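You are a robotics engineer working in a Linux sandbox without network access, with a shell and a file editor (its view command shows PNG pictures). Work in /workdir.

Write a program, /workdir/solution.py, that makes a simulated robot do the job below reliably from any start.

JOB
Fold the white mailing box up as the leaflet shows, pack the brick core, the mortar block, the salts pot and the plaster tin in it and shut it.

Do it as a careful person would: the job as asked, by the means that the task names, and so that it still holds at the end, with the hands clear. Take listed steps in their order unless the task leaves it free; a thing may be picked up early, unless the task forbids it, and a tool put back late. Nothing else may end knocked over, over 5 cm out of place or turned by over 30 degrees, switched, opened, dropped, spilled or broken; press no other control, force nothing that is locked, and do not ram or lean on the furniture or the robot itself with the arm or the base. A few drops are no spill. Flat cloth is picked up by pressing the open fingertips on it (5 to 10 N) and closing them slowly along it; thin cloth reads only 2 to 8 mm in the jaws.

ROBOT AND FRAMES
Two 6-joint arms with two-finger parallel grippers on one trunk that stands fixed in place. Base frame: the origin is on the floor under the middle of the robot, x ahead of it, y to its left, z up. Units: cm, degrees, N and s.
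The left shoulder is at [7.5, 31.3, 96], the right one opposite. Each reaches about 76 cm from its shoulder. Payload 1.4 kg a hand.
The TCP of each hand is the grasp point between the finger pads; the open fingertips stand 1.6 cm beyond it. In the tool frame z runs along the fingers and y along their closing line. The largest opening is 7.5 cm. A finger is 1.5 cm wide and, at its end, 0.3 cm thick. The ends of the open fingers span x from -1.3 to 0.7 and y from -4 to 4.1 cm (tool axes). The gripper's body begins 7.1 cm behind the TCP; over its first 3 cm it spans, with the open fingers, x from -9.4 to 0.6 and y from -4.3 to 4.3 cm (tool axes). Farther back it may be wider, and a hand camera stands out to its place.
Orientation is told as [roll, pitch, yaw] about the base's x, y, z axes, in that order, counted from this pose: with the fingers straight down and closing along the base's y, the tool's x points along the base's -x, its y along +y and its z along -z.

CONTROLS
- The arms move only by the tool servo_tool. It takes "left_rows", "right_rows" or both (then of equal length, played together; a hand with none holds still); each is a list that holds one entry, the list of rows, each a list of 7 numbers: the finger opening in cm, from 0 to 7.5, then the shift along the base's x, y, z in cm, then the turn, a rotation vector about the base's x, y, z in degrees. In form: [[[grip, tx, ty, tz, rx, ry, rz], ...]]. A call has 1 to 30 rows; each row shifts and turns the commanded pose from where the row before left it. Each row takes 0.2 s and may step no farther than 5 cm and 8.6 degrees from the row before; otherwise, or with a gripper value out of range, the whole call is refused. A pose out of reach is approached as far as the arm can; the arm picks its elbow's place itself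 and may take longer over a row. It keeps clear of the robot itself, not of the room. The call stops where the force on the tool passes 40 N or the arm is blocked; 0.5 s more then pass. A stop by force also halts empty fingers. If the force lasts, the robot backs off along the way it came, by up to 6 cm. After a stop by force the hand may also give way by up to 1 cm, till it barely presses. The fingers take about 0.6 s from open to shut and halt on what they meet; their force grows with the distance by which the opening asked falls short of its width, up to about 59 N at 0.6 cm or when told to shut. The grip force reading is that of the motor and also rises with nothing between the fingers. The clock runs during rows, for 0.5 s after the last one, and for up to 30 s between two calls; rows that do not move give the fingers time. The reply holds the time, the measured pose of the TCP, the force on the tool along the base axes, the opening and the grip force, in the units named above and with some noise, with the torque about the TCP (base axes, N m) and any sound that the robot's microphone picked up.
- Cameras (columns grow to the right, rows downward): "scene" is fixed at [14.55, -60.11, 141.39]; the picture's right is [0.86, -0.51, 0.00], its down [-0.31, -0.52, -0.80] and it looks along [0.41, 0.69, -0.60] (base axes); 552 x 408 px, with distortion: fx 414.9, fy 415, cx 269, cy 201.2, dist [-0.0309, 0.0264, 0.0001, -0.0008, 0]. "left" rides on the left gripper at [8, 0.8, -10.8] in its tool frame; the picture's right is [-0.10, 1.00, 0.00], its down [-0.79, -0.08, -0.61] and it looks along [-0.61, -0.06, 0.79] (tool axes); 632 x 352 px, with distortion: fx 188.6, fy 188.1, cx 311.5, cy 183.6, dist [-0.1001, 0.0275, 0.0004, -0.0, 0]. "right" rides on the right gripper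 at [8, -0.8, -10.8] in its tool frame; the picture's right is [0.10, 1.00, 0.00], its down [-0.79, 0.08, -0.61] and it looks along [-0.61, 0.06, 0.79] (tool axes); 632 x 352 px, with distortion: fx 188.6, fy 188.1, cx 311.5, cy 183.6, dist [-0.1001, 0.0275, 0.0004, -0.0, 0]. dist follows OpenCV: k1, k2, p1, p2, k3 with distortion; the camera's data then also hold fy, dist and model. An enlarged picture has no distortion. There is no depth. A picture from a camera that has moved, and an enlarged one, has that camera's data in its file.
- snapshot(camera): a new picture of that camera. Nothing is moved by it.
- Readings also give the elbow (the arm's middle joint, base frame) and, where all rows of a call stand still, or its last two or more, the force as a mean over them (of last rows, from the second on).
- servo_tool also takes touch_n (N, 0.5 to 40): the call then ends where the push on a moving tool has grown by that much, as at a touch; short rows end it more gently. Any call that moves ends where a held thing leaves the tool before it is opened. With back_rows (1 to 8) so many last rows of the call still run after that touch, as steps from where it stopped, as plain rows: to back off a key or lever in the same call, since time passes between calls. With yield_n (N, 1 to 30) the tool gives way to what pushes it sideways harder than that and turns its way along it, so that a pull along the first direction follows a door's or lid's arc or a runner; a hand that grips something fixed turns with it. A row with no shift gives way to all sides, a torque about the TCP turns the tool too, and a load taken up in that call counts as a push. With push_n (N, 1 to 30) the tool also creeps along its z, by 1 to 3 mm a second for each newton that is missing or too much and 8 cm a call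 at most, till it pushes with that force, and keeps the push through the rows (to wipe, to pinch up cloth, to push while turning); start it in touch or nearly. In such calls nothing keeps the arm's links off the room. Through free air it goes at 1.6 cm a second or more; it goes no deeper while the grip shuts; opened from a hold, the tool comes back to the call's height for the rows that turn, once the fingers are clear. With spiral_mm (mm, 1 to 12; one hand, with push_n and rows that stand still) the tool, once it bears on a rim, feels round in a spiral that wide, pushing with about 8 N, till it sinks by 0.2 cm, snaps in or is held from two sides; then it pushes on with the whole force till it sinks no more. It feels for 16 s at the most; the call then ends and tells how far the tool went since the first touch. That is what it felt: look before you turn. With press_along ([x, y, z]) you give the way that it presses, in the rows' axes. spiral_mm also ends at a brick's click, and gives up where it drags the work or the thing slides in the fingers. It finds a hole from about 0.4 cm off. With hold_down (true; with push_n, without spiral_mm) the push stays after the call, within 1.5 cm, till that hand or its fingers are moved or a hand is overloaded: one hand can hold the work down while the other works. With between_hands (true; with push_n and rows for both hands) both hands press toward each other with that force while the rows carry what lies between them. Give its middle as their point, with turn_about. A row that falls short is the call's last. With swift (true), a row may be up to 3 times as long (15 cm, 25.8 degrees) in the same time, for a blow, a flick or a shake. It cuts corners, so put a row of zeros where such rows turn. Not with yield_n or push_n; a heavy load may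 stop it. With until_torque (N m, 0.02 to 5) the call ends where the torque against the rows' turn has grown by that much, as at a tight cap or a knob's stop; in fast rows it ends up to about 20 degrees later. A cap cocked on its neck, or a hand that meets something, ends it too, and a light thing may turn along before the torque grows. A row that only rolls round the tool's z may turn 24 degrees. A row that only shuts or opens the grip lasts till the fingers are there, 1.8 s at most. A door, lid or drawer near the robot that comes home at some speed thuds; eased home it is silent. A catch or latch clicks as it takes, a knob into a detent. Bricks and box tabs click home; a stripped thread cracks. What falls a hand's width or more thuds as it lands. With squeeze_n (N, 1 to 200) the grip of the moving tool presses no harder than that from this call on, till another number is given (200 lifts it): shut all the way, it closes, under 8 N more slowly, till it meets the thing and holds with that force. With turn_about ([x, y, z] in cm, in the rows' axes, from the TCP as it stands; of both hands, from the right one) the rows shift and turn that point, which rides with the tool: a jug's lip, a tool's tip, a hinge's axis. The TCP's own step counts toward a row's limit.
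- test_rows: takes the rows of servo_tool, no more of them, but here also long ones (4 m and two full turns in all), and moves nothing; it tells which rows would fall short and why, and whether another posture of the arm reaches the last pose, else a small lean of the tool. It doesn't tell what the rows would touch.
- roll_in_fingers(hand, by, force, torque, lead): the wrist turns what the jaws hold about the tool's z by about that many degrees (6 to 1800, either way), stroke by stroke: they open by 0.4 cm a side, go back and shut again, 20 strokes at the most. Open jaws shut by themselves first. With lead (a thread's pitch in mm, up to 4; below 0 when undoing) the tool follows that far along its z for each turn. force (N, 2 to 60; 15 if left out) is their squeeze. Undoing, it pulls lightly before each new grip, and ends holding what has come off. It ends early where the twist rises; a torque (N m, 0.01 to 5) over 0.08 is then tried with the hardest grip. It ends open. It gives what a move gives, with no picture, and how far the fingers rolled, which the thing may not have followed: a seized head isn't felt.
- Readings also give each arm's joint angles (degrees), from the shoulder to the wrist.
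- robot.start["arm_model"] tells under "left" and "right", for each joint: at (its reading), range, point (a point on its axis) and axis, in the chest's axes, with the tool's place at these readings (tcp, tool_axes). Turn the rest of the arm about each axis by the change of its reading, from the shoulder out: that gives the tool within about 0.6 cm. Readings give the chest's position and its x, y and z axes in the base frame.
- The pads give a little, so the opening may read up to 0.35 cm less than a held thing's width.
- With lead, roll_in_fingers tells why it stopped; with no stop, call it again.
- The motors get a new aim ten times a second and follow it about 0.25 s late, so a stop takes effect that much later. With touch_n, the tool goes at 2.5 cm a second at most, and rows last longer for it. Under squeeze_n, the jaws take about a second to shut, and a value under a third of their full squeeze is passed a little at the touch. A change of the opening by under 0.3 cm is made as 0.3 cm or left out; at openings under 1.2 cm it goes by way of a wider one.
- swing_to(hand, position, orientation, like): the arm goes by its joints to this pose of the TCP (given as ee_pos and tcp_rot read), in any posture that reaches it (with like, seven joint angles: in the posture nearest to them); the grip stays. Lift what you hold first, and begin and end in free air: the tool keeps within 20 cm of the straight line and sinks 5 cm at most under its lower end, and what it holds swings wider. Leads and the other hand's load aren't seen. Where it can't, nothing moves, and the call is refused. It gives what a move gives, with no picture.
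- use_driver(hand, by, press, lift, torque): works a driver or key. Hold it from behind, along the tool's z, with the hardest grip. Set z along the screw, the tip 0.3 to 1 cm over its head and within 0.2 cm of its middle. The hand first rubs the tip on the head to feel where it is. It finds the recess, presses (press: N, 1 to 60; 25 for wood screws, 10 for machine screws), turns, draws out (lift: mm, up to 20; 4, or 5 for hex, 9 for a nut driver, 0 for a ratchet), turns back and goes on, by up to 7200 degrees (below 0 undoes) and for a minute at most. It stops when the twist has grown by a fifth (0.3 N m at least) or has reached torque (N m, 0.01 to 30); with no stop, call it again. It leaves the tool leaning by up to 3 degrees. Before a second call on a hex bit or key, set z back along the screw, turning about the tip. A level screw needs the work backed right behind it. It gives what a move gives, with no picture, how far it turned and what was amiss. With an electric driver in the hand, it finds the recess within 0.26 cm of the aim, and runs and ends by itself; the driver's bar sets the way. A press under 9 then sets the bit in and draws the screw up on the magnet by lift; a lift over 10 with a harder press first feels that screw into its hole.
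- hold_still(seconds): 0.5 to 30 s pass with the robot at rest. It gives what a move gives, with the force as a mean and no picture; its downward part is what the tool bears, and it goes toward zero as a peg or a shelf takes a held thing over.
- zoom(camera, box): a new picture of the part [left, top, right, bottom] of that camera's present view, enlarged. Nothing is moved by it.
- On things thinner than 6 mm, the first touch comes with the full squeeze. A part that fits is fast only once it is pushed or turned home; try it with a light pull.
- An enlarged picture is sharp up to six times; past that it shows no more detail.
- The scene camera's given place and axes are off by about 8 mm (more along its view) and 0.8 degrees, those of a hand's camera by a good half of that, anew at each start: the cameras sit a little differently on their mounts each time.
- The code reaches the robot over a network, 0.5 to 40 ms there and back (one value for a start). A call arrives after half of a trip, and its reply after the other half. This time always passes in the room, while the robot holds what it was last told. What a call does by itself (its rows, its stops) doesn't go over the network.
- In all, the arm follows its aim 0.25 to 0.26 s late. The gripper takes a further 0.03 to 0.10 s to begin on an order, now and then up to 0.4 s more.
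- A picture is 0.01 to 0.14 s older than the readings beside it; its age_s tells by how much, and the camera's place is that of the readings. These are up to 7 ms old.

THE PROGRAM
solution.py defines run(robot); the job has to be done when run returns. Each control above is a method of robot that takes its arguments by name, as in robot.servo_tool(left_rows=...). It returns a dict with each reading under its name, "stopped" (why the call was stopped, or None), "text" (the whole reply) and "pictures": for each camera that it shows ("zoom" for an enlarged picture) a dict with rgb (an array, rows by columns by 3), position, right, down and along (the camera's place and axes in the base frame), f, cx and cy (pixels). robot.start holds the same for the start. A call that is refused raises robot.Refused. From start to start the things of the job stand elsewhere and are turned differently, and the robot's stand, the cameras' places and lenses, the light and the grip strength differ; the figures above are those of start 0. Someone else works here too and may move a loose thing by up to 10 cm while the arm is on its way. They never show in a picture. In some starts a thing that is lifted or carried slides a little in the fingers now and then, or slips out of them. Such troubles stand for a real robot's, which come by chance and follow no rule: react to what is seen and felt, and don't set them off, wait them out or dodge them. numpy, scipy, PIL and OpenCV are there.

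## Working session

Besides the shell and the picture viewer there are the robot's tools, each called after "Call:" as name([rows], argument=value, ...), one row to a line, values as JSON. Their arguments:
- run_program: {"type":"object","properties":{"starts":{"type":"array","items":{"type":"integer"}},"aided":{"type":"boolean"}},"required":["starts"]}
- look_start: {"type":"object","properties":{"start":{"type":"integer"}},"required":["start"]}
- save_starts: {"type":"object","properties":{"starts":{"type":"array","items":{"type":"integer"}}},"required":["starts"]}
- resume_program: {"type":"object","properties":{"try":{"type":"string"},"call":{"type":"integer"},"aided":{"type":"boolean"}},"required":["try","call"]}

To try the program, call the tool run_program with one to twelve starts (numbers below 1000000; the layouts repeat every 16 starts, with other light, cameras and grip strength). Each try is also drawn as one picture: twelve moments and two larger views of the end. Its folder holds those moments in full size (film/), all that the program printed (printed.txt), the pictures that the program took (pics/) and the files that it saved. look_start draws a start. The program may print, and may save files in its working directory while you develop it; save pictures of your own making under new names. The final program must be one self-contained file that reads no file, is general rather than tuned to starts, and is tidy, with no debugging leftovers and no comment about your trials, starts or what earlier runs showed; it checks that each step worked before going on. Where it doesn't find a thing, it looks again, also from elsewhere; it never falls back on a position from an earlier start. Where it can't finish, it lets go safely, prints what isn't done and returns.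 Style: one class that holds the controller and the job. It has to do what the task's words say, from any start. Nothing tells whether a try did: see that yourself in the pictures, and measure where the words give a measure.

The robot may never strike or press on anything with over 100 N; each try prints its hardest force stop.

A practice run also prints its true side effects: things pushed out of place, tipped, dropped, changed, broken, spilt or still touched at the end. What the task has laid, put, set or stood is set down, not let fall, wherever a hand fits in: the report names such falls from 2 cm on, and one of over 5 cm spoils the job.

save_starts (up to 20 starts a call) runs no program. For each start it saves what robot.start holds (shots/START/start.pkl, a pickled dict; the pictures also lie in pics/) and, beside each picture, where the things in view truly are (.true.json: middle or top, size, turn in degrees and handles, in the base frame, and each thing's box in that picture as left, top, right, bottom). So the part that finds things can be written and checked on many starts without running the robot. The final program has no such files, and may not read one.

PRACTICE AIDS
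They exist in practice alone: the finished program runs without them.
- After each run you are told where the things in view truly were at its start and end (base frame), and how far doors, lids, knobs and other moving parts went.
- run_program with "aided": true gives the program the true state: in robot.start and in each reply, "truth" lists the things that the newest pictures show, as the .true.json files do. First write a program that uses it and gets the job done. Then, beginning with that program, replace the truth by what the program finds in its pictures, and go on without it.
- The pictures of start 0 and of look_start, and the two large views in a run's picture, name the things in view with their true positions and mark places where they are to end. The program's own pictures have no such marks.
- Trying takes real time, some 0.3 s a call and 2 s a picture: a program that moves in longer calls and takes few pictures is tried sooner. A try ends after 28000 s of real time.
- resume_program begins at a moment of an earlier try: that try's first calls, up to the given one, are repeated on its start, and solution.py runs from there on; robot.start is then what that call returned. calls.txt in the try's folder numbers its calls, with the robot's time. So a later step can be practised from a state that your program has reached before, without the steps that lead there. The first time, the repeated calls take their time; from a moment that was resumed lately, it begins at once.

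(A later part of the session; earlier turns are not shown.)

```bash
cd /workdir && cat src/z_dev.py; cat off.py; cat /tmp/t.py; cat ed.py; cat summ.sh; cat rollsum.py; cat sec.py
```

```text
# ================= development harness =================
import os, pickle, time, traceback, sys
np.set_printoptions(precision=2, suppress=True, linewidth=220)
import types
_m = types.ModuleType('solmod'); sys.modules['solmod'] = _m; _m.Way = Way; Way.__module__ = 'solmod'
LIVE = 'runs' in os.getcwd()
def LOG(*a):
    if LIVE:
        with open('log.txt', 'a') as f: print(*a, file=f)
    else: print(*a, flush=True)
def DUMP(name, x):
    if LIVE:
        with open(name, 'ab') as f: pickle.dump(x, f)
def START(): return int(os.getcwd().split('start')[-1].split('_')[0]) if LIVE else int(os.environ.get('START', 0))
PART = {'front wall': 'front', 'wall top': 'top', 'inner wall': 'inner', 'back wall': 'back', 'lid': 'lid', 'lid flap': 'flap'}
for _w, _t in (('right', '+'), ('left', '-')):
    PART.update({_w + ' side': 'side' + _t, _w + ' front ear': 'front ear' + _t, _w + ' back ear': 'back ear' + _t, _w + ' lid wing': 'wing' + _t})
SHORT = {n: n.replace('front ear', 'fe').replace('back ear', 'be').replace('side', 's').replace('wing', 'w') for n in NAMES}
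class Proxy:
    def __init__(s, r, calls=0):
        s.r = r; s.start = r.start; s.Refused = r.Refused; s.calls = calls; s.moves = 0; s.truth = {}; s.age = {}; s.absorb(r.start)
    def absorb(s, rep):
        T = rep.get('truth') or []
        if isinstance(T, dict): T = T['things']
        T = {t['name'].replace('white mailing box ', ''): t for t in T}
        s.age.update({k: s.moves for k in T}); s.truth.update(T)
    def __getattr__(s, n):
        def f(**k):
            s.calls += 1; s.moves += n not in ('snapshot', 'zoom'); rep = getattr(s.r, n)(**k); s.absorb(rep)
            for l in rep.get('text', '').split('\n'):
                if any(w in l.lower() for w in ('sound', 'heard', 'click', 'thud', 'out of reach')): LOG(f'   ## c{s.calls}', l[-100:])
            if rep.get('stopped'): LOG(f'   ## c{s.calls} stopped', rep['stopped'])
            return rep
        return f
    def angles(s): return {PART[k]: t['now'] for k, t in s.truth.items() if k in PART and s.age.get(k) == s.moves}
    def text(s, full=False):
        b = s.truth.get('white mailing box')
        if not b: return ''
        now = {SHORT[PART[k]]: round(t['now']) for k, t in sorted(s.truth.items()) if k in PART}; now['at'] = '%.1f,%.1f,%.0f/%s' % (*b['centre'][:2], b['yaw'], b['tilt'])
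        old = s.__dict__.setdefault('shown', {k: 0 for k in SHORT.values()})
        new = {k: v for k, v in now.items() if full and v or (v != old.get(k) if k == 'at' else abs(v - old.get(k, 0)) > 1)}; old.update(new)
        return ' '.join(f'{k}={v}' for k, v in new.items())
def fmt(x):
    if isinstance(x, Plan): return f'{x.cost:.1f} ' + ' '.join(h[0] + fmt(v) for h, v in x.settings.items()) + (' SLIDE' + fmt(x.slide) if x.slide else '')
    if isinstance(x, dict): return '{' + ' '.join(f'{k}:{fmt(v)}' for k, v in x.items()) + '}'
    return f'{x:.2g}' if isinstance(x, float) and abs(x) < 10 else f'{x:.0f}' if isinstance(x, float) else str(x)
class Dev(BoxPacker):
    cheat = True
    def note(s, *a): LOG(f' c{s.robot.calls}', *map(fmt, a))
    def follow(s, paths, **k):
        super().follow(paths, **k)
        for h in paths:
            if s.now[h].step >= 2 and not s.now[h].force.any() and length(s.miss(h)) < 0.7:
                t = s.robot.text()
                if t: LOG(f"   . c{s.robot.calls} {h[0]} |", t)
                continue
            LOG(f"   . c{s.robot.calls} {h[0]} z{(lambda p, R: p[2] + TIP * R[2, 2] - TABLE)(*s.true_pose(h)):.1f}", *np.round(turn(UP, -s.box[5]) @ s.miss(h), 1), 'F', *np.round(turn(UP, -s.box[5]) @ s.felt(h), 1), *(['g', s.reading[h + '_finger_gap']] if s.now[h].gap or s.held[h] else []), '|', s.robot.text())
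    def send(s, aims, **k):
        try: return super().send(aims, **k)
        finally: s.record()
    def record(s):
        box = s.box.copy()
        for k, t in s.robot.truth.items():
            if k in PART: box[CREASE[PART[k]]] = t['now']
        rec = dict(call=s.robot.calls, box=box, truth=dict(s.robot.truth), hands={})
        for h in HANDS:
            q = s.read_joints(h); F = s.felt(h)
            rec['hands'][h] = (*s.true_pose(h, q - LINK_GIVE * joint_load(h, q, F)), s.reading[h + '_finger_gap'], F, s.now[h].p, s.now[h].R, s.now[h].gap)
        DUMP('rec.pkl', rec)
    def develop(s, p):
        s.__dict__.setdefault('raw', []).append(dict(p, rgb=cv2.imencode('.png', p['rgb'])[1]))
        return super().develop(p)
    def event(s, kind, before, **more):
        DUMP('looks.pkl', dict(kind=kind, call=s.robot.calls, pictures=s.__dict__.pop('raw', []), before=before, state=s.state.copy(), spread=s.spread.copy(), mount=s.camera_mount,
             truth=dict(s.robot.truth), angles=s.robot.angles(), packed=dict(s.packed), places=dict(s.places), **more))
    def things_cheat(s):
        for n, t in s.robot.truth.items():
            if n in SIZES and n not in s.packed and n not in s.held.values():
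                s.places[n] = np.array(t['centre'])
                if n == 'mortar block': s.headings[n] = t['yaw']
    def find_card(s):
        if not s.cheat: return super().find_card()
        for c in HANDS + ('scene',): s.photograph(c)
        s.event('find_card', (s.state.copy(), s.spread.copy()))
        b = s.robot.truth['white mailing box']; s.things_cheat()
        s.expect(0, b['centre'][0], 1); s.expect(1, b['centre'][1], 1); s.expect(5, b['yaw'], 2)
        foot = {0: 74, 1: 69, 2: 57, 3: 75, 4: 63, 5: 71, 6: 72, 7: 62, 8: 58, 9: 63, 10: 71, 11: 67, 12: 67, 13: 62, 14: 71, 15: 62}[START() % 16]
        s.to_leaflet = np.hypot(np.maximum(foot - FLOOR_PLAN[..., 0], 0), np.maximum(np.abs(FLOOR_PLAN[..., 1] - b['centre'][1]) - 30, 0))
        s.look(('scene',))
    def find_things(s):
        for c in HANDS + ('scene',): s.photograph(c)
        s.event('things', (s.state.copy(), s.spread.copy())); s.things_cheat()
    def look(s, cameras=('scene',) + HANDS, expected=None):
        before = s.state.copy(), s.spread.copy()
        pictures = [s.photograph(c, True) for c in cameras]
        if expected is not None: s.doubt(0.5, 2)
        for n, v in s.robot.angles().items():
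            if abs(v - s.angle(n)) > 1: s.expect(n, v, 1)
        b = s.robot.truth['white mailing box']
        if s.robot.age['white mailing box'] == s.robot.moves:
            if length(s.box[:2] - b['centre'][:2]) > 2 or abs((s.box[5] - b['yaw'] + 180) % 360 - 180) > 4:
                LOG('   POSE OFF', s.box[[0, 1, 5]], b['centre'][:2], b['yaw'])
                s.expect(0, b['centre'][0], 1); s.expect(1, b['centre'][1], 1); s.expect(5, s.box[5] + (b['yaw'] - s.box[5] + 180) % 360 - 180, 2)
        s.state, s.spread, t = s.fit(pictures)
        s.event('look' if expected is None else 'check', before, expected=expected)
        if expected is not None: LOG(f' c{s.robot.calls} check {int(t[1].sum())}/{int(t[0].sum())}', ' '.join(f'{SHORT[n]}={s.angle(n):.0f}' for n in expected), '@', *np.round(s.box[[0, 1, 5]], 1))
        return t
    def check(s, **angles):
        if not LIVE:
            for n, v in angles.items(): s.expect(n, v, 1)
            if angles.get('top') == 90: s.clicks = 2
            return
        s.look(expected=angles)
def run(robot):
    first = 0; job = None
    src = CONFIG.get('resume', {}); src = src.get(START()) if isinstance(src, dict) else src
    if src and robot.start.get('clock', 0) > 0.01:
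        calls, D, first, start = pickle.load(open(f'/workdir/runs/{src}.pkl', 'rb'))
        job = Dev.__new__(Dev); job.__dict__.update(D); job.robot = Proxy(robot, calls); job.robot.truth = {**job.old_truth, **job.robot.truth}; job.robot.start = start; job.load = None
    else: job = Dev(Proxy(robot))
    job.cheat = CONFIG.get('cheat', True)
    steps = job.steps()
    if 'exp' in CONFIG:
        G = dict(globals()); exec(open('/workdir/' + CONFIG['exp']).read(), G); steps[CONFIG['at']:] = [lambda: G['experiment'](job)]
    for i in range(first, min(len(steps), CONFIG.get('until', 99))):
        LOG(f'== {i} call {job.robot.calls} t={job.reading["clock"]:.0f} cpu={time.process_time():.0f}')
        try: steps[i]()
        except Exception: LOG(traceback.format_exc()[-400:]); break
        job.old_truth = job.robot.truth
        if LIVE: pickle.dump((job.robot.calls, {k: v for k, v in job.__dict__.items() if k not in ('robot', 'load')}, i + 1, dict(job.robot.start)), open(f'state{i + 1}.pkl', 'wb'))
    LOG(f'== end call {job.robot.calls} t={job.reading["clock"]:.0f} cpu={time.process_time():.0f}', job.robot.text(True))
"""offline helpers: load a pickled job state"""
import os; os.environ['OMP_NUM_THREADS']=os.environ['OPENBLAS_NUM_THREADS']='1'
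import sys,pickle,importlib.util,numpy as np
sp=importlib.util.spec_from_file_location('sol','/workdir/solution.py'); S=importlib.util.module_from_spec(sp); sys.modules['sol']=S; sp.loader.exec_module(S)
class R: calls=0
def load(name):
    calls,D,first,start=pickle.load(open(f'/workdir/runs/{name}.pkl','rb'))
    j=S.Dev.__new__(S.Dev); j.__dict__.update(D); j.robot=R(); j.robot.start=start; j.shunned=[]; j.tried=[]; return j
def why(j,plan):
    balls=[]
    for h,(b,_) in plan.roles.items():
        ways,dis=b(plan.settings[h]); c=[float(j.judge(h,[w],1)[0][0]) for w in ways]
        qs=np.array([j.joints_for(h,w.p,w.R,w.force)[1] for w in ways]); play=np.minimum(qs-S.LOWEST,S.HIGHEST-qs).min(0)
        print('  ',h,'dislike %.1f'%float(dis),'strain',np.round(c,1),'play',np.round(play)); balls.append(j.judge(h,ways,1)[1])
    if len(balls)==2: print('   crowd',np.round(j.crowding(balls[0],balls[1][:,:,-1:])[0],1))
from off import *
j=load('066_start54/state1'); print(j.box[:6])
for side in ('side-','side+'):
    s=S.PANELS[side].outward[0]; us=sorted((s,-5.5*s))
    for cnt in (200,800):
      for h in S.HANDS:
        p=j.choose({h:j.prying(side,(-4,4),50,9.3,4.5),S.OTHER[h]:j.pressing(us,(-3.5,3.5),25,(2.5*s,0))},count=cnt); print(side,cnt,S.fmt(p))
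        if cnt>200: why(j,p)
def sub(path, old, new, count=1):
    s=open(path).read(); assert old in s, (path, old[:70]); open(path,'w').write(s.replace(old,new,count))
def between(path, a, b, new):
    s=open(path).read(); i=s.index(a); j=s.index(b,i) if b else len(s); open(path,'w').write(s[:i]+new+s[j:])
H='src/a_head.py'; C='src/b_ctrl.py'; S='src/c_see.py'; W='src/d_ways.py'; J='src/e_job.py'; D='src/z_dev.py'
#!/bin/bash
# summ.sh runs... : brief log
for r in "$@"; do echo "#### $r"; grep -v '^   \.' runs/$r/log.txt | grep -v '^== [0-9]' | sed -E 's/ [lr]\{[^}]*\}//g; s/ c[0-9]+ (plan|else|then)/ \1/; s/ try / /; s/ check [0-9]+\/[0-9]+/ =>/; s/ @ .*//' | tr '\n' ';' | sed -E "s,stopped in row [0-9]+ ,,g; s,\(the readings[^;]*;,,g; s,the commanded pose is now the measured one,,g; s,File .*Unfinished:,UNFINISHED,; s,POSE OFF[^;]*;,OFF;,g" | tr -s ' '; echo; done
import sys,re
for r in sys.argv[1:]:
    L=open(f'runs/{r}/log.txt').read().split('\n'); on=False; st=dict(front=0,top=0,inner=0); st['fe+']=st['fe-']=90; out=[]
    for l in L:
        for k,v in re.findall(r'(front|top|inner|fe\+|fe-)=(-?\d+)',l.split('|')[-1]) if '|' in l else []: st[k]=int(v)
        if 'try roll' in l: on=True; out.append('\n  TRY')
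        if l.startswith('== 11'): break
        m=re.search(r'slant:(\S+) flip:\S+ lean:(\d+)',l)
        if on and m and 'else' not in l: out.append(f'sl{m[1]} ln{m[2]}')
        m=re.match(r'   \. c\d+ \w z(\S+) (\S+) (\S+) (\S+) F (\S+) (\S+) (\S+)( g (\S+))?',l)
        if on and m and st['top']+st['inner']>70 and st['top']+st['inner']<172 and not 5.9<float(m[9] or 0)<6.15:
            out.append(f"[z{m[1]} {float(m[7]):.0f}N {st['front']}/{st['top']}/{st['inner']} e{max(st['fe+'],st['fe-'])}]")
        if on and 'setback' in l: out.append('SETBACK')
        if len(out)>int(__import__('os').environ.get('N',26)): break
    print(r,' '.join(out))
"""sec.py run view(u|v|z) a0 a1 b0 b1 calls... : wireframe sections from rec.pkl -> /tmp/sec.png"""
import sys,pickle,numpy as np,cv2
import main as M
run,view=sys.argv[1:3]; a0,a1,b0,b1=map(float,sys.argv[3:7]); calls=[]
for c in sys.argv[7:]:
    if '-' in c: x,y,*st=map(int,c.split('-')); calls+=list(range(x,y+1,*st))
    else: calls.append(int(c))
recs={}
with open(f'runs/{run}/rec.pkl','rb') as f:
    try:
        while 1: r=pickle.load(f); recs[r['call']]=r
    except EOFError: pass
calls=[c for c in calls if c in recs]
cols=min(len(calls),4 if len(calls)!=6 else 3); S=min(1200/cols/(a1-a0),30)
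def finger(gap,j):
    prof=[(1.6,-.65,.3),(0,-2.1,.5),(-2,-3.9,1),(-4,-6.2,1.8),(-6,-9.6,2.5)]
    rings=[np.array([(.65,j*gap/2,z),(h,j*gap/2,z),(h,j*(gap/2+t),z),(.65,j*(gap/2+t),z)]) for z,h,t in prof]
    return [np.vstack([r,r[:1]]) for r in rings[:1]+rings[-1:]]+[np.array([r[i] for r in rings]) for i in range(4)]
tiles=[]
for c in calls:
    r=recs[c]; box=r['box']; R0=M.turn(M.UP,box[5]); o=box[:3]
    im=np.full((int((b1-b0)*S),int((a1-a0)*S),3),255,np.uint8)
    def px(P):
        L=(np.asarray(P)-o)@R0; A,B={'u':(L[...,1],L[...,2]),'v':(L[...,0],L[...,2]),'z':(L[...,1],L[...,0])}[view]
        return np.int32(np.stack([(A-a0)*S,(b1-B)*S],-1)*16)
    for g in range(-40,40):
        col=(205,)*3 if g%5==0 else (238,)*3
        cv2.line(im,(int((g-a0)*S),0),(int((g-a0)*S),2000),col); cv2.line(im,(0,int((b1-g)*S)),(2000,int((b1-g)*S)),col)
    F=M.box_frames(box)
    for k in M.CARD:
        n=M.NAMES[k]; P=np.array([(*p,0) for p in M.PANELS[n].outline])@F[0][k].T+F[1][k]
        col=(0,150,0) if 'ear' in n else (190,120,0) if 'wing' in n else (150,150,150) if 'side' in n else (0,0,0)
        cv2.polylines(im,[px(P)],True,col,1,cv2.LINE_AA,4)
    for h,(p,R,gap,Fo,wp,wR,wg) in r['hands'].items():
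        for j in(1,-1):
            for L in finger(gap,j): cv2.polylines(im,[px(L@R.T+p)],False,(0,0,220) if h=='right' else (220,0,0),1,cv2.LINE_AA,4)
            cv2.circle(im,tuple(map(int,px(wp+wR@(0,j*wg/2,1.6)))),40,(200,0,200),-1,cv2.LINE_AA,4)
        t=p+1.6*R[:,2]; cv2.line(im,tuple(map(int,px(t))),tuple(map(int,px(t+Fo*.25))),(0,160,255),2,cv2.LINE_AA,4)
    cv2.putText(im,str(c),(3,14),0,.5,(0,0,0)); im[:,-1]=0; im[-1]=0
    tiles.append(im)
while len(tiles)%cols: tiles.append(tiles[0]*0+255)
cv2.imwrite('/tmp/sec.png',np.vstack([np.hstack(tiles[i:i+cols]) for i in range(0,len(tiles),cols)]))
```

```bash
cd /workdir; timeout 500 python3 /tmp/t.py
```

```text
[50.98  4.01 74.14  0.   -0.   26.75]
side- 200 21.0 l{place:-3.8 slant:-30 flip:-0.46} r{u:2 v:-3.2 heading:97 lean:-45 effort:0.8}
side- 200 21.7 r{place:-0.03 slant:35 flip:-0.19} l{u:2 v:3.5 heading:-114 lean:-27 effort:0.9}
side- 800 18.8 l{place:-4 slant:-35 flip:-0.41} r{u:4.6 v:-3.5 heading:63 lean:-30 effort:0.8}
   left dislike 1.1 strain [0.  0.  0.1 0.1 0.1 0.2 0.3 0.2 0.1 0.1 0.1 0.  0. ] play [104.  80.  48.  66.  52.  93.]
   right dislike 1.8 strain [ 0.6  0.7 15. ] play [119.  29.   3.  28.  70.  90.]
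   crowd [0.1 0.  0.  0.  0.1 0.2 0.4 0.5 0.6 0.6 0.5 0.4 0.1]
side- 800 16.1 r{place:-4 slant:35 flip:-0.85} l{u:3.2 v:3.1 heading:-112 lean:-36 effort:0.87}
   right dislike 1.1 strain [ 0.   0.5  1.7  1.4  1.2  1.5  1.3  1.2  1.1  1.2 11.   3.9 10.1] play [122.  40.  10.  -1.  48.  25.]
   left dislike 1.3 strain [0.6 0.1 2.4] play [129.  39.   3.   5.  53.  18.]
   crowd [0.  0.  0.  0.  0.2 0.2 0.2 0.3 0.3 0.3 0.3 0.  0. ]
side+ 200 20.9 l{place:4 slant:23 flip:-0.17} r{u:-4.9 v:-2.2 heading:115 lean:-25 effort:0.92}
side+ 200 203.3 r{place:-1.4 slant:-35 flip:0.43} l{u:-5.4 v:3.3 heading:88 lean:12 effort:0.94}
side+ 800 7.9 l{place:4 slant:35 flip:0.4} r{u:-4.3 v:-3 heading:112 lean:-30 effort:0.88}
   left dislike 1.1 strain [3.7 0.2 0.3 0.5 0.9 0.3 0.4 0.6 0.5 0.3 0.3 0.  0. ] play [127.  39.   1.  30.  53.  66.]
   right dislike 1.2 strain [0.  0.  1.2] play [120.  43.  16.  15.  56.  35.]
   crowd [0.  0.  0.  0.  0.  0.  0.  0.1 0.2 0.4 0.7 0.4 0. ]
side+ 800 204.8 r{place:-1 slant:-35 flip:0.97} l{u:1 v:3.5 heading:-85 lean:-45 effort:0.83}
   right dislike 1.0 strain [197.7 196.9 196.8 196.8 188.5 164.2 139.9 116.6  95.2  75.9  59.   64.1  76. ] play [126.  24. -72. -64.  49.  32.]
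   left dislike 1.8 strain [0.  0.2 3.4] play [131.  60.  61.  57.  47.  52.]
   crowd [0.  0.  0.  0.  0.  0.  0.  0.  0.  0.2 0.8 0.4 0. ]
```

```bash
cd /workdir
awk '/^== 10/{on=1} on' runs/066_start62/log.txt | cut -c1-150 | sed -n '20,130p'
```

```text
   . c531 l z4.4 0.2 -0.2 0.4 F -2.3 -1.5 -5.7 g 7.35 | fe-=93 s-=91 top=93
   . c532 l z4.4 0.1 -0.4 1.1 F -5.1 -1.2 -12.0 g 5.46 | inner=18 s+=92
   . c533 l z4.1 0.0 -0.4 1.1 F -3.9 -0.9 -13.8 g 5.46 | inner=22 top=90
   . c534 l z3.8 -0.1 -0.4 0.9 F -3.4 -0.5 -15.8 g 5.46 | inner=29 fe+=95 top=87
   . c535 l z0.4 1.5 0.1 -1.8 F 0.7 -0.4 -7.2 g 5.18 | front=88 inner=45 fe-=90 fe+=91 top=92
   . c536 l z0.6 1.6 0.1 -1.9 F -1.0 -0.8 -3.2 g 5.18 | 
   . c537 l z1.2 1.0 0.3 -1.6 F -1.4 -1.0 2.7 g 5.04 | front=85 inner=52 top=76 at=45.5,-3.7,136/0
   ## c538 stopped stopped in row 2 (left hand): the held thing left the tool; the commanded pose is now the measured one
   . c539 l z1.0 1.0 -0.1 -1.1 F -3.4 -1.0 3.8 g 4.23 | inner=93 top=46
   ## c540 stopped stopped in row 1 (left hand): the arm was blocked (hand on something outside); the commanded pose is now the measured one
 c545 setback stopped in row 1 (left hand): the arm was blocked (hand on something outside); the commanded pose is now the measured one
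   POSE OFF [ 44.55  -4.07 135.49] [44.6, -1.6] 142.0
 c548 check 175/538  @ 43.6 -3.4 138.2
 c548 try roll_front
 c548 plan 3.9 l{place:0.037 slant:35 flip:0.21 lean:35} r{u:-2.5 v:4.1 heading:90 lean:-36 effort:1}
 c548 snagged left 4.8 54
   . c549 l z12.9 0.1 -0.1 -0.1 F 0.1 0.1 0.4 g 7.24 | front=52 inner=73 s-=88 fe+=89 top=16 at=43.6,-3.2,140/0
   . c553 r z0.3 -0.1 0.5 0.1 F 0.2 -1.7 -12.2 g 6.05 | 
   . c554 r z0.1 -0.1 0.4 0.1 F -0.1 -1.7 -20.2 g 6.05 | 
 c554 holds 19 24
   . c560 l z4.9 0.2 0.2 -0.2 F 0.6 -0.2 1.0 g 7.49 | 
   . c561 l z5.3 0.1 0.1 -0.3 F 0.6 1.5 1.3 g 7.49 | front=68
   ## c562 stopped stopped in row 2 (left hand): the held thing left the tool; the commanded pose is now the measured one
   . c563 l z5.2 0.2 0.2 -0.2 F 0.3 2.9 1.4 g 6.3 | front=90 top=20 at=43.6,-3.1,141/0
   . c564 l z4.8 0.2 -0.6 -0.3 F -0.1 -0.3 -0.8 g 4.97 | front=79 inner=82 fe+=91 top=30 at=43.6,-3.2,141/0
   . c565 l z4.8 0.2 -0.6 -0.3 F -0.2 0.4 -0.1 g 4.97 | 
   . c566 l z4.8 0.2 -0.6 -0.3 F -0.4 1.0 0.6 g 4.97 | 
   . c567 l z4.7 0.2 -0.3 -0.2 F -0.6 0.3 -1.6 g 4.97 | 
   . c568 l z4.1 -0.0 -0.4 0.1 F -1.7 0.5 -3.8 g 4.65 | front=77 inner=88 top=34
   . c569 l z3.5 -0.2 -0.2 0.3 F -1.2 0.4 -5.1 g 4.65 | front=81 inner=94 s-=90 at=43.6,-3.1,141/0
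   . c570 l z2.5 -0.2 -0.0 0.2 F -0.3 -0.1 -5.0 g 4.38 | front=84 inner=102
   ## c571 stopped stopped in row 4 (left hand): the held thing left the tool; the commanded pose is now the measured one
   . c572 l z1.2 0.5 0.0 -0.2 F -0.3 -0.2 -4.8 g 3.99 | front=86 inner=104 top=38 at=43.7,-3.1,140/0
   . c573 l z0.5 0.7 -0.0 -0.5 F -0.8 -0.5 -3.9 g 2.97 | front=89 inner=114 top=41
   . c574 l z0.6 0.8 -0.1 -0.5 F -1.9 -0.6 -3.0 g 2.97 | 
   . c575 l z0.6 0.9 -0.1 -0.6 F -2.6 -0.7 -1.7 g 2.97 | 
   . c576 l z0.5 0.7 -0.3 -0.3 F -1.1 -1.4 -6.2 | inner=122 top=58 at=43.7,-3.1,141/0
 c577 gap 0.84 33
   . c578 r z7.3 0.2 0.4 -0.7 F -0.3 1.0 3.7 g 6.09 | 
   . c579 l z0.4 0.6 -0.1 -0.2 F -1.2 0.1 -9.8 | inner=120
 c579 rock 0 14 0.84 33
   . c580 l z0.5 0.5 0.4 -0.2 F 0.3 -1.9 -6.4 | top=60 at=43.6,-3.3,140/0
 c580 rock 12 14 1.3 15
   . c581 l z0.7 0.4 0.5 -0.0 F 2.3 -0.5 -1.5 | at=43.6,-3.4,140/0
 c581 rock 24 14 2.2 16
   . c582 l z0.7 0.3 0.5 -0.0 F 1.9 -0.6 -2.4 | 
 c582 rock 24 28 2.2 29
   . c583 l z0.8 0.3 0.5 -0.0 F 2.2 -0.6 -1.7 | top=58 at=43.6,-3.5,140/0
 c583 rock 24 200 2.2 56
   . c584 l z2.1 -0.3 1.2 0.8 F -0.6 -2.6 1.8 g 1.99 | back=4 front=91 inner=122 at=43.5,-4.3,136/4
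   . c585 l | back=1 front=88 inner=108 top=45 at=44.7,-2.8,137/16
 c588 check 212/784 front=88 top=45 inner=108 @ 42.6 -1.6 141.4
 c588 plan 0.1 l{place:0.6 slant:4.8 flip:0.64}
   POSE OFF [ 42.61  -1.63 141.4 ] [45.1, -4.5] 138.0
   . c594 l z6.0 1.5 0.3 2.1 F -0.6 -0.3 -0.8 g 1.57 | front=49 inner=90 be-=73 top=32 at=46.1,-4.8,136/0
   . c599 l z6.0 1.3 0.3 2.1 F -1.4 -0.5 -5.3 | fe-=92 at=46.5,-4.5,136/0
   . c600 l z5.6 1.2 0.4 2.2 F -1.5 -1.7 -13.8 | fe-=96
   . c601 l z11.5 1.3 0.2 1.6 F 1.3 0.2 1.3 g 3.5 | inner=74 fe-=94 s-=88 top=24 at=47.5,-3.9,135/0
   POSE OFF [ 44.54  -4.35 138.45] [47.5, -3.9] 135.0
 c604 check 803/938 front=48 top=23 inner=74 @ 47.0 -3.8 134.9
 c604 try roll_front
 c604 plan 5.6 l{place:4.7 slant:35 flip:0.86 lean:18} r{u:0.13 v:3.4 heading:100 lean:-41 effort:0.86}
 c604 else 4.9 l{place:5 slant:33 flip:0.63 lean:23} r{u:-1.9 v:4.1 heading:-27 lean:-4.6 effort:1} SLIDE{x:-2.6 y:0.83 turn:-7}
   . c608 r z0.3 0.1 0.5 -0.0 F -0.2 -1.0 -8.5 g 6.05 | 
   . c609 r z0.2 0.1 0.4 0.1 F -0.4 -1.2 -15.7 g 6.05 | 
 c609 holds 16 24
   . c614 l z3.7 0.3 0.3 -0.7 F 1.3 -0.5 1.3 g 7.42 | 
   . c618 l z4.6 0.2 0.3 -0.4 F 0.1 -0.1 1.0 g 7.42 | 
   . c619 l z5.2 0.2 0.2 -0.4 F 0.3 1.4 1.3 g 7.42 | front=68
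   ## c620 stopped stopped in row 2 (left hand): the held thing left the tool; the commanded pose is now the measured one
   . c621 l z4.9 0.2 -0.2 -0.5 F 0.3 3.5 2.2 g 6.19 | front=76 inner=78 top=21 at=47.3,-4.1,135/0
   . c622 l z4.9 0.2 -0.2 -0.6 F 0.4 3.7 3.8 g 6.19 | 
   . c623 l z5.0 0.3 -0.2 -0.5 F 0.3 3.9 5.4 g 6.19 | 
   . c624 l z4.2 0.4 -0.0 -1.0 F -0.5 -0.6 2.9 g 5.28 | front=74 inner=115 top=0 at=47.3,-4.1,136/0
   . c625 l z4.3 0.5 -0.0 -1.1 F -0.5 -0.6 5.6 g 5.28 | 
   . c626 l z4.4 0.6 0.0 -1.1 F -0.8 -0.7 7.9 g 5.28 | 
   . c627 l z4.2 0.6 0.2 -0.7 F -2.3 -1.7 5.9 g 5.25 | inner=117 top=-2 at=47.3,-4.1,135/0
   . c628 l z4.2 0.6 0.2 -0.8 F -2.4 -1.9 6.8 g 5.25 | at=47.4,-4.1,135/0
   . c629 l z4.2 0.6 0.1 -0.8 F -2.8 -2.0 6.9 g 5.25 | 
   . c630 l z4.0 0.6 -0.3 -0.1 F -5.7 -1.7 2.7 g 5.25 | front=72 fe-=91 s-=90 top=1
   . c631 l z3.9 0.5 -0.2 0.6 F -8.9 -1.9 -3.5 g 5.25 | front=74 fe-=94
   . c632 l z3.7 0.4 -0.3 0.6 F -8.2 -1.6 -6.2 g 5.25 | fe+=93
   . c633 l z3.7 0.3 -0.2 0.8 F -7.7 -1.4 -8.6 g 5.25 | 
   . c634 l z3.5 0.1 -0.0 1.8 F -12.1 -2.5 -18.7 g 5.25 | front=77 fe-=96 s-=92 fe+=97 top=3
   . c635 l z3.3 -0.0 -0.0 1.9 F -11.0 -2.4 -22.3 g 5.25 | 
   . c636 l z3.2 -0.2 -0.0 2.0 F -9.8 -2.3 -25.3 g 5.25 | 
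   . c637 l z9.8 0.2 0.6 -0.1 F -0.8 -1.1 -1.2 g 7.49 | front=52 inner=73 s-=88 top=16
 c637 setback the card didn't move as it should
   . c638 r z7.3 -0.1 0.4 -0.7 F 0.0 0.6 3.3 g 6.09 | 
 c641 check 686/798  @ 47.0 -4.1 135.2
 c641 try roll_front
 c641 plan 5.3 l{place:-1.4 slant:35 flip:0.99 lean:20} r{u:1.9 v:4.4 heading:-69 lean:11 effort:0.84}
 c641 else 6.9 l{place:5 slant:35 flip:0.94 lean:25} r{u:0.066 v:5 heading:114 lean:-37 effort:0.99} SLIDE{x:-2.6 y:1.9 turn:-6.4}
   . c645 r z0.1 -0.1 0.3 0.0 F 0.6 -0.4 -11.9 g 6.09 | 
   . c646 r z-0.1 -0.1 0.2 0.1 F 0.6 -0.6 -18.7 g 6.09 | 
 c646 holds 16 21
   . c656 l z5.1 -0.0 0.4 -0.0 F 0.9 -0.3 0.0 g 7.49 | front=55
   . c657 l z5.5 -0.0 0.4 -0.2 F 0.8 1.3 -0.0 g 7.49 | front=73
   . c658 l z5.1 -0.1 -0.3 -0.3 F 0.5 3.4 0.3 g 6.05 | front=82 inner=79 top=18
   ## c659 stopped stopped in row 4 (left hand): the held thing left the tool; the commanded pose is now the measured one
   . c660 l z4.2 0.1 -0.6 -1.3 F 2.8 -0.2 2.3 g 5.08 | front=75 inner=103 s-=90 top=15
   . c661 l z4.3 0.1 -0.4 -1.4 F 3.3 0.2 6.8 g 5.08 | 
   . c662 l z4.6 0.2 -0.2 -1.4 F 3.0 0.3 9.9 g 5.11 | front=77 inner=101 s-=88
   . c663 l z4.7 0.4 -0.3 -1.2 F 1.2 -0.2 8.8 g 5.04 | inner=104 fe-=93 top=12 at=47.4,-4.1,135/1
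   . c664 l z4.8 0.5 -0.3 -1.2 F 0.6 -0.0 10.3 g 5.04 | front=75
   . c665 l z4.8 0.5 -0.3 -1.1 F 0.2 -0.1 10.0 g 5.04 | at=47.5,-4.1,135/1
   . c666 l z4.3 0.4 -0.2 -0.7 F -0.8 -0.3 8.0 g 4.9 | inner=114 top=4 at=47.5,-4.1,135/0
   . c667 l z4.3 0.4 -0.2 -0.7 F -1.0 -0.3 7.8 g 4.9 | 
   . c668 l z4.3 0.4 -0.2 -0.7 F -1.1 -0.3 7.9 g 4.9 | 
   . c669 l z4.2 0.4 -0.5 0.0 F -4.0 -0.1 4.0 g 4.9 | fe-=90 s-=90 top=6
   . c670 l z4.1 0.3 -0.5 0.8 F -8.1 -0.5 -4.0 g 4.87 | front=77 inner=117 fe-=92 top=3
```

```bash
cd /workdir && N=22 python3 rollsum.py 066_start49 066_start55 066_start56 066_start57 066_start58 066_start52 066_start63 066_start51 066_start62; ls runs/066_start49; ls -la runs/066_start49/looks.pkl; du -sh runs; df -h . | tail -1
```

```text
066_start49 
  TRY sl4.8 ln35 [z5.2 -6N 92/60/14 e99] [z3.8 -7N 86/87/14 e93] [z3.0 -8N 86/91/24 e93] [z2.2 -5N 88/97/35 e91] [z2.2 -4N 88/97/35 e91] [z2.4 -3N 88/97/31 e91] [z2.3 -4N 88/97/31 e91] [z1.3 -3N 88/97/45 e91] [z0.8 -4N 88/97/60 e91]
066_start55 
  TRY sl-12 ln28 [z5.7 -5N 90/60/12 e94] [z5.3 -5N 90/68/12 e92] [z4.0 -7N 82/92/12 e90] [z3.7 -10N 82/87/24 e90] [z1.5 -4N 89/97/51 e90] [z1.9 0N 89/97/44 e90] [z2.4 1N 89/92/38 e90] [z3.0 -3N 87/88/38 e90] [z2.4 -4N 87/88/43 e90] [z1.3 -4N 89/97/50 e90] [z0.6 -3N 89/97/62 e90]
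066_start56 
  TRY sl1.9 ln27 [z5.4 -7N 91/63/12 e97] [z3.5 -6N 89/96/12 e92] [z3.6 -3N 89/96/12 e92] [z3.7 -2N 89/96/10 e92] [z3.7 -4N 89/96/10 e92] [z3.7 -7N 89/98/14 e90] [z3.3 -9N 89/98/23 e90] [z2.2 -7N 89/98/36 e90] [z1.7 -5N 89/98/39 e90] [z0.6 -2N 89/98/45 e90] [z0.7 -2N 89/98/45 e90] [z0.7 -0N 89/98/45 e90] [z0.5 -0N 89/98/62 e90] [z0.6 -1N 89/98/60 e90]
066_start57 
  TRY sl-12 ln14 sl-2.4 ln29 [z5.6 -5N 90/58/13 e94] [z5.1 -5N 90/66/13 e94] [z4.2 -6N 90/71/23 e94] [z3.1 -6N 90/87/29 e94] [z2.3 -3N 90/98/29 e90] [z2.0 -4N 90/98/29 e90] [z1.4 -4N 90/98/42 e90] [z0.4 -3N 90/98/61 e90] [z0.4 -3N 90/98/61 e90] [z0.4 -2N 90/98/61 e90]
066_start58 
  TRY sl35 ln17 sl35 ln24 [z6.0 -4N 91/61/13 e111] [z5.8 -5N 91/63/13 e111] [z5.0 -7N 91/63/30 e108] [z3.5 -7N 91/58/57 e101] [z2.3 -3N 89/72/59 e94] [z2.6 -0N 87/72/59 e92] [z3.6 -1N 87/69/53 e92] [z3.2 -5N 87/72/56 e92] [z2.7 -4N 87/74/56 e92] [z0.9 -1N 87/85/59 e90] [z0.9 1N 87/85/59 e90] [z1.0 2N 87/85/59 e90] [z1.3 1N 89/91/67 e90]
066_start52 
  TRY sl4.3 ln27 [z5.4 -7N 91/63/13 e98] [z4.2 -7N 91/82/13 e98] [z3.8 -9N 91/82/19 e98] [z2.6 -7N 91/98/27 e92] [z2.6 -5N 91/98/27 e92] [z2.9 -5N 91/98/25 e92] [z2.4 -5N 91/98/29 e92] [z1.0 -4N 91/98/48 e92] [z0.2 -3N 91/98/59 e90] [z0.2 -1N 91/98/59 e90] [z0.2 -0N 91/98/59 e90]
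066_start63 
  TRY sl-24 ln20 [z6.4 -5N 90/58/13 e93] [z5.9 -5N 90/64/13 e93] [z4.5 -6N 90/86/13 e93] [z3.8 -6N 88/97/13 e93] [z3.1 -6N 88/97/24 e91] [z2.3 -4N 88/97/34 e91] [z1.6 -3N 88/97/46 e91] [z0.8 -3N 88/97/60 e91]
066_start51 
  TRY sl35 ln13 sl8.8 ln24 [z6.3 -4N 91/58/13 e101] [z5.6 -4N 91/66/13 e101] [z4.6 -4N 78/90/13 e101] [z4.7 -2N 78/90/13 e101] [z4.9 -1N 80/90/9 e101] [z4.6 -2N 84/90/9 e101] [z4.0 -4N 86/93/9 e101] [z4.1 -10N 86/93/13 e101] [z3.9 -14N 86/90/16 e101] [z3.7 -17N 86/88/21 e101] [z2.9 -18N 88/74/52 e96] [z-0.0 -11N 88/95/66 e90] [z0.2 -7N 88/95/66 e90] [z7.0 1N 52/54/33 e90] SETBACK 
  TRY sl11 ln15 [z5.1 1N 52/54/33 e90] [z5.6 1N 71/54/33 e90] [z5.1 -0N 76/54/38 e90]
066_start62 
  TRY sl34 ln19 [z6.5 -5N 91/58/13 e102] [z5.3 -3N 91/76/13 e100] [z5.3 -1N 91/76/13 e100] [z5.4 -1N 91/76/11 e97] [z5.1 -3N 86/84/11 e97] [z4.4 -6N 86/93/11 e97] [z4.4 -12N 86/93/18 e97] [z4.1 -14N 86/90/22 e97] [z3.8 -16N 86/87/29 e95] [z0.4 -7N 88/92/45 e91] [z0.6 -3N 88/92/45 e91] [z1.2 3N 85/76/52 e91] [z1.0 4N 85/46/93 e91] SETBACK 
  TRY sl35 ln35 [z12.9 0N 52/16/73 e90] [z4.9 1N 52/16/73 e90] [z5.3 1N 68/16/73 e90] [z5.2 1N 90/20/73 e90] [z4.8 -1N 79/30/82 e91]
calls.txt
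film
film.png
log.txt
looks.pkl
pics
printed.txt
rec.pkl
solution.py
state1.pkl
state10.pkl
state11.pkl
state12.pkl
state13.pkl
state14.pkl
state15.pkl
state16.pkl
state17.pkl
state18.pkl
state19.pkl
state2.pkl
state20.pkl
state21.pkl
state3.pkl
state4.pkl
state5.pkl
state6.pkl
state7.pkl
state8.pkl
state9.pkl
-rw-r--r-- 1 agent agent 76488145 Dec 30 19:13 runs/066_start49/looks.pkl
6.7G	runs
/dev/vda        252G  8.2G   74G  10% /
```

```bash
cd /workdir && for s in 49 51 52 55 56 57 58 62 63; do echo -n "$s: "; grep -E 'check.*fe[+-]=[0-9]' runs/066_start$s/log.txt | grep -oE 'fe[+-]=[0-9]+' | tr '\n' ' '; echo -n ' | '; awk '/^== 9 /{on=1} /^== 11 /{on=0} /try roll/{print "ROLL"} on' runs/066_start$s/log.txt | grep -oE 'ROLL|fe[+-]=[0-9]+|front=(9[0-9]|1[0-9][0-9])' | head -32 | tr '\n' ' ' | sed 's/front=/F/g; s/fe//g'; echo; done
```

```text
49: fe-=0 fe+=92 fe-=89  | +=90 F90 -=94 +=96 -=96 +=98 -=101 +=104 -=89 +=92 ROLL F90 F92 -=104 +=106 -=106 +=108 -=101 +=103 -=99 +=98 -=93 +=93 -=91 +=90 F90 
51: fe+=91 fe-=101  | F90 ROLL F91 +=98 +=91 +=89 +=94 +=96 +=94 +=92 -=96 -=90 +=90 ROLL ROLL +=88 -=97 +=98 -=105 +=95 +=93 -=101 +=91 ROLL F90 -=103 F91 -=100 +=95 -=91 +=89 -=93 
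52: fe+=89 fe-=88  | F90 -=90 +=91 -=88 +=89 ROLL F91 -=97 +=96 -=105 +=102 -=103 -=97 +=98 -=92 +=92 -=90 +=90 F90 F90 
55: fe+=89 fe-=89  | F90 ROLL F90 -=91 -=94 +=96 +=93 -=92 +=90 -=89 
56: fe+=89 fe-=90  | -=88 -=90 F91 -=93 +=91 -=98 +=93 -=105 +=96 -=90 +=89 ROLL F91 -=94 +=92 -=99 +=94 -=101 +=96 -=97 -=90 +=92 +=90 
57: fe+=90 fe-=94  | F90 ROLL F90 +=92 +=90 -=90 
58: fe+=0 fe+=93 fe-=100  | F91 -=103 -=100 ROLL F91 -=109 +=97 -=111 +=99 -=108 -=101 +=95 -=94 +=91 -=92 +=89 -=90 
62: fe+=97 fe-=95  | -=93 F90 -=95 ROLL F91 -=102 +=102 -=100 +=100 -=95 +=97 -=93 +=95 -=90 +=91 ROLL +=89 F90 +=91 F91 -=92 -=96 -=94 ROLL -=91 -=94 +=93 -=96 +=97 ROLL -=93 -=90 
63: fe+=90 fe-=93  | F90 ROLL F90 +=91 +=93 +=90 -=91 F90 
```

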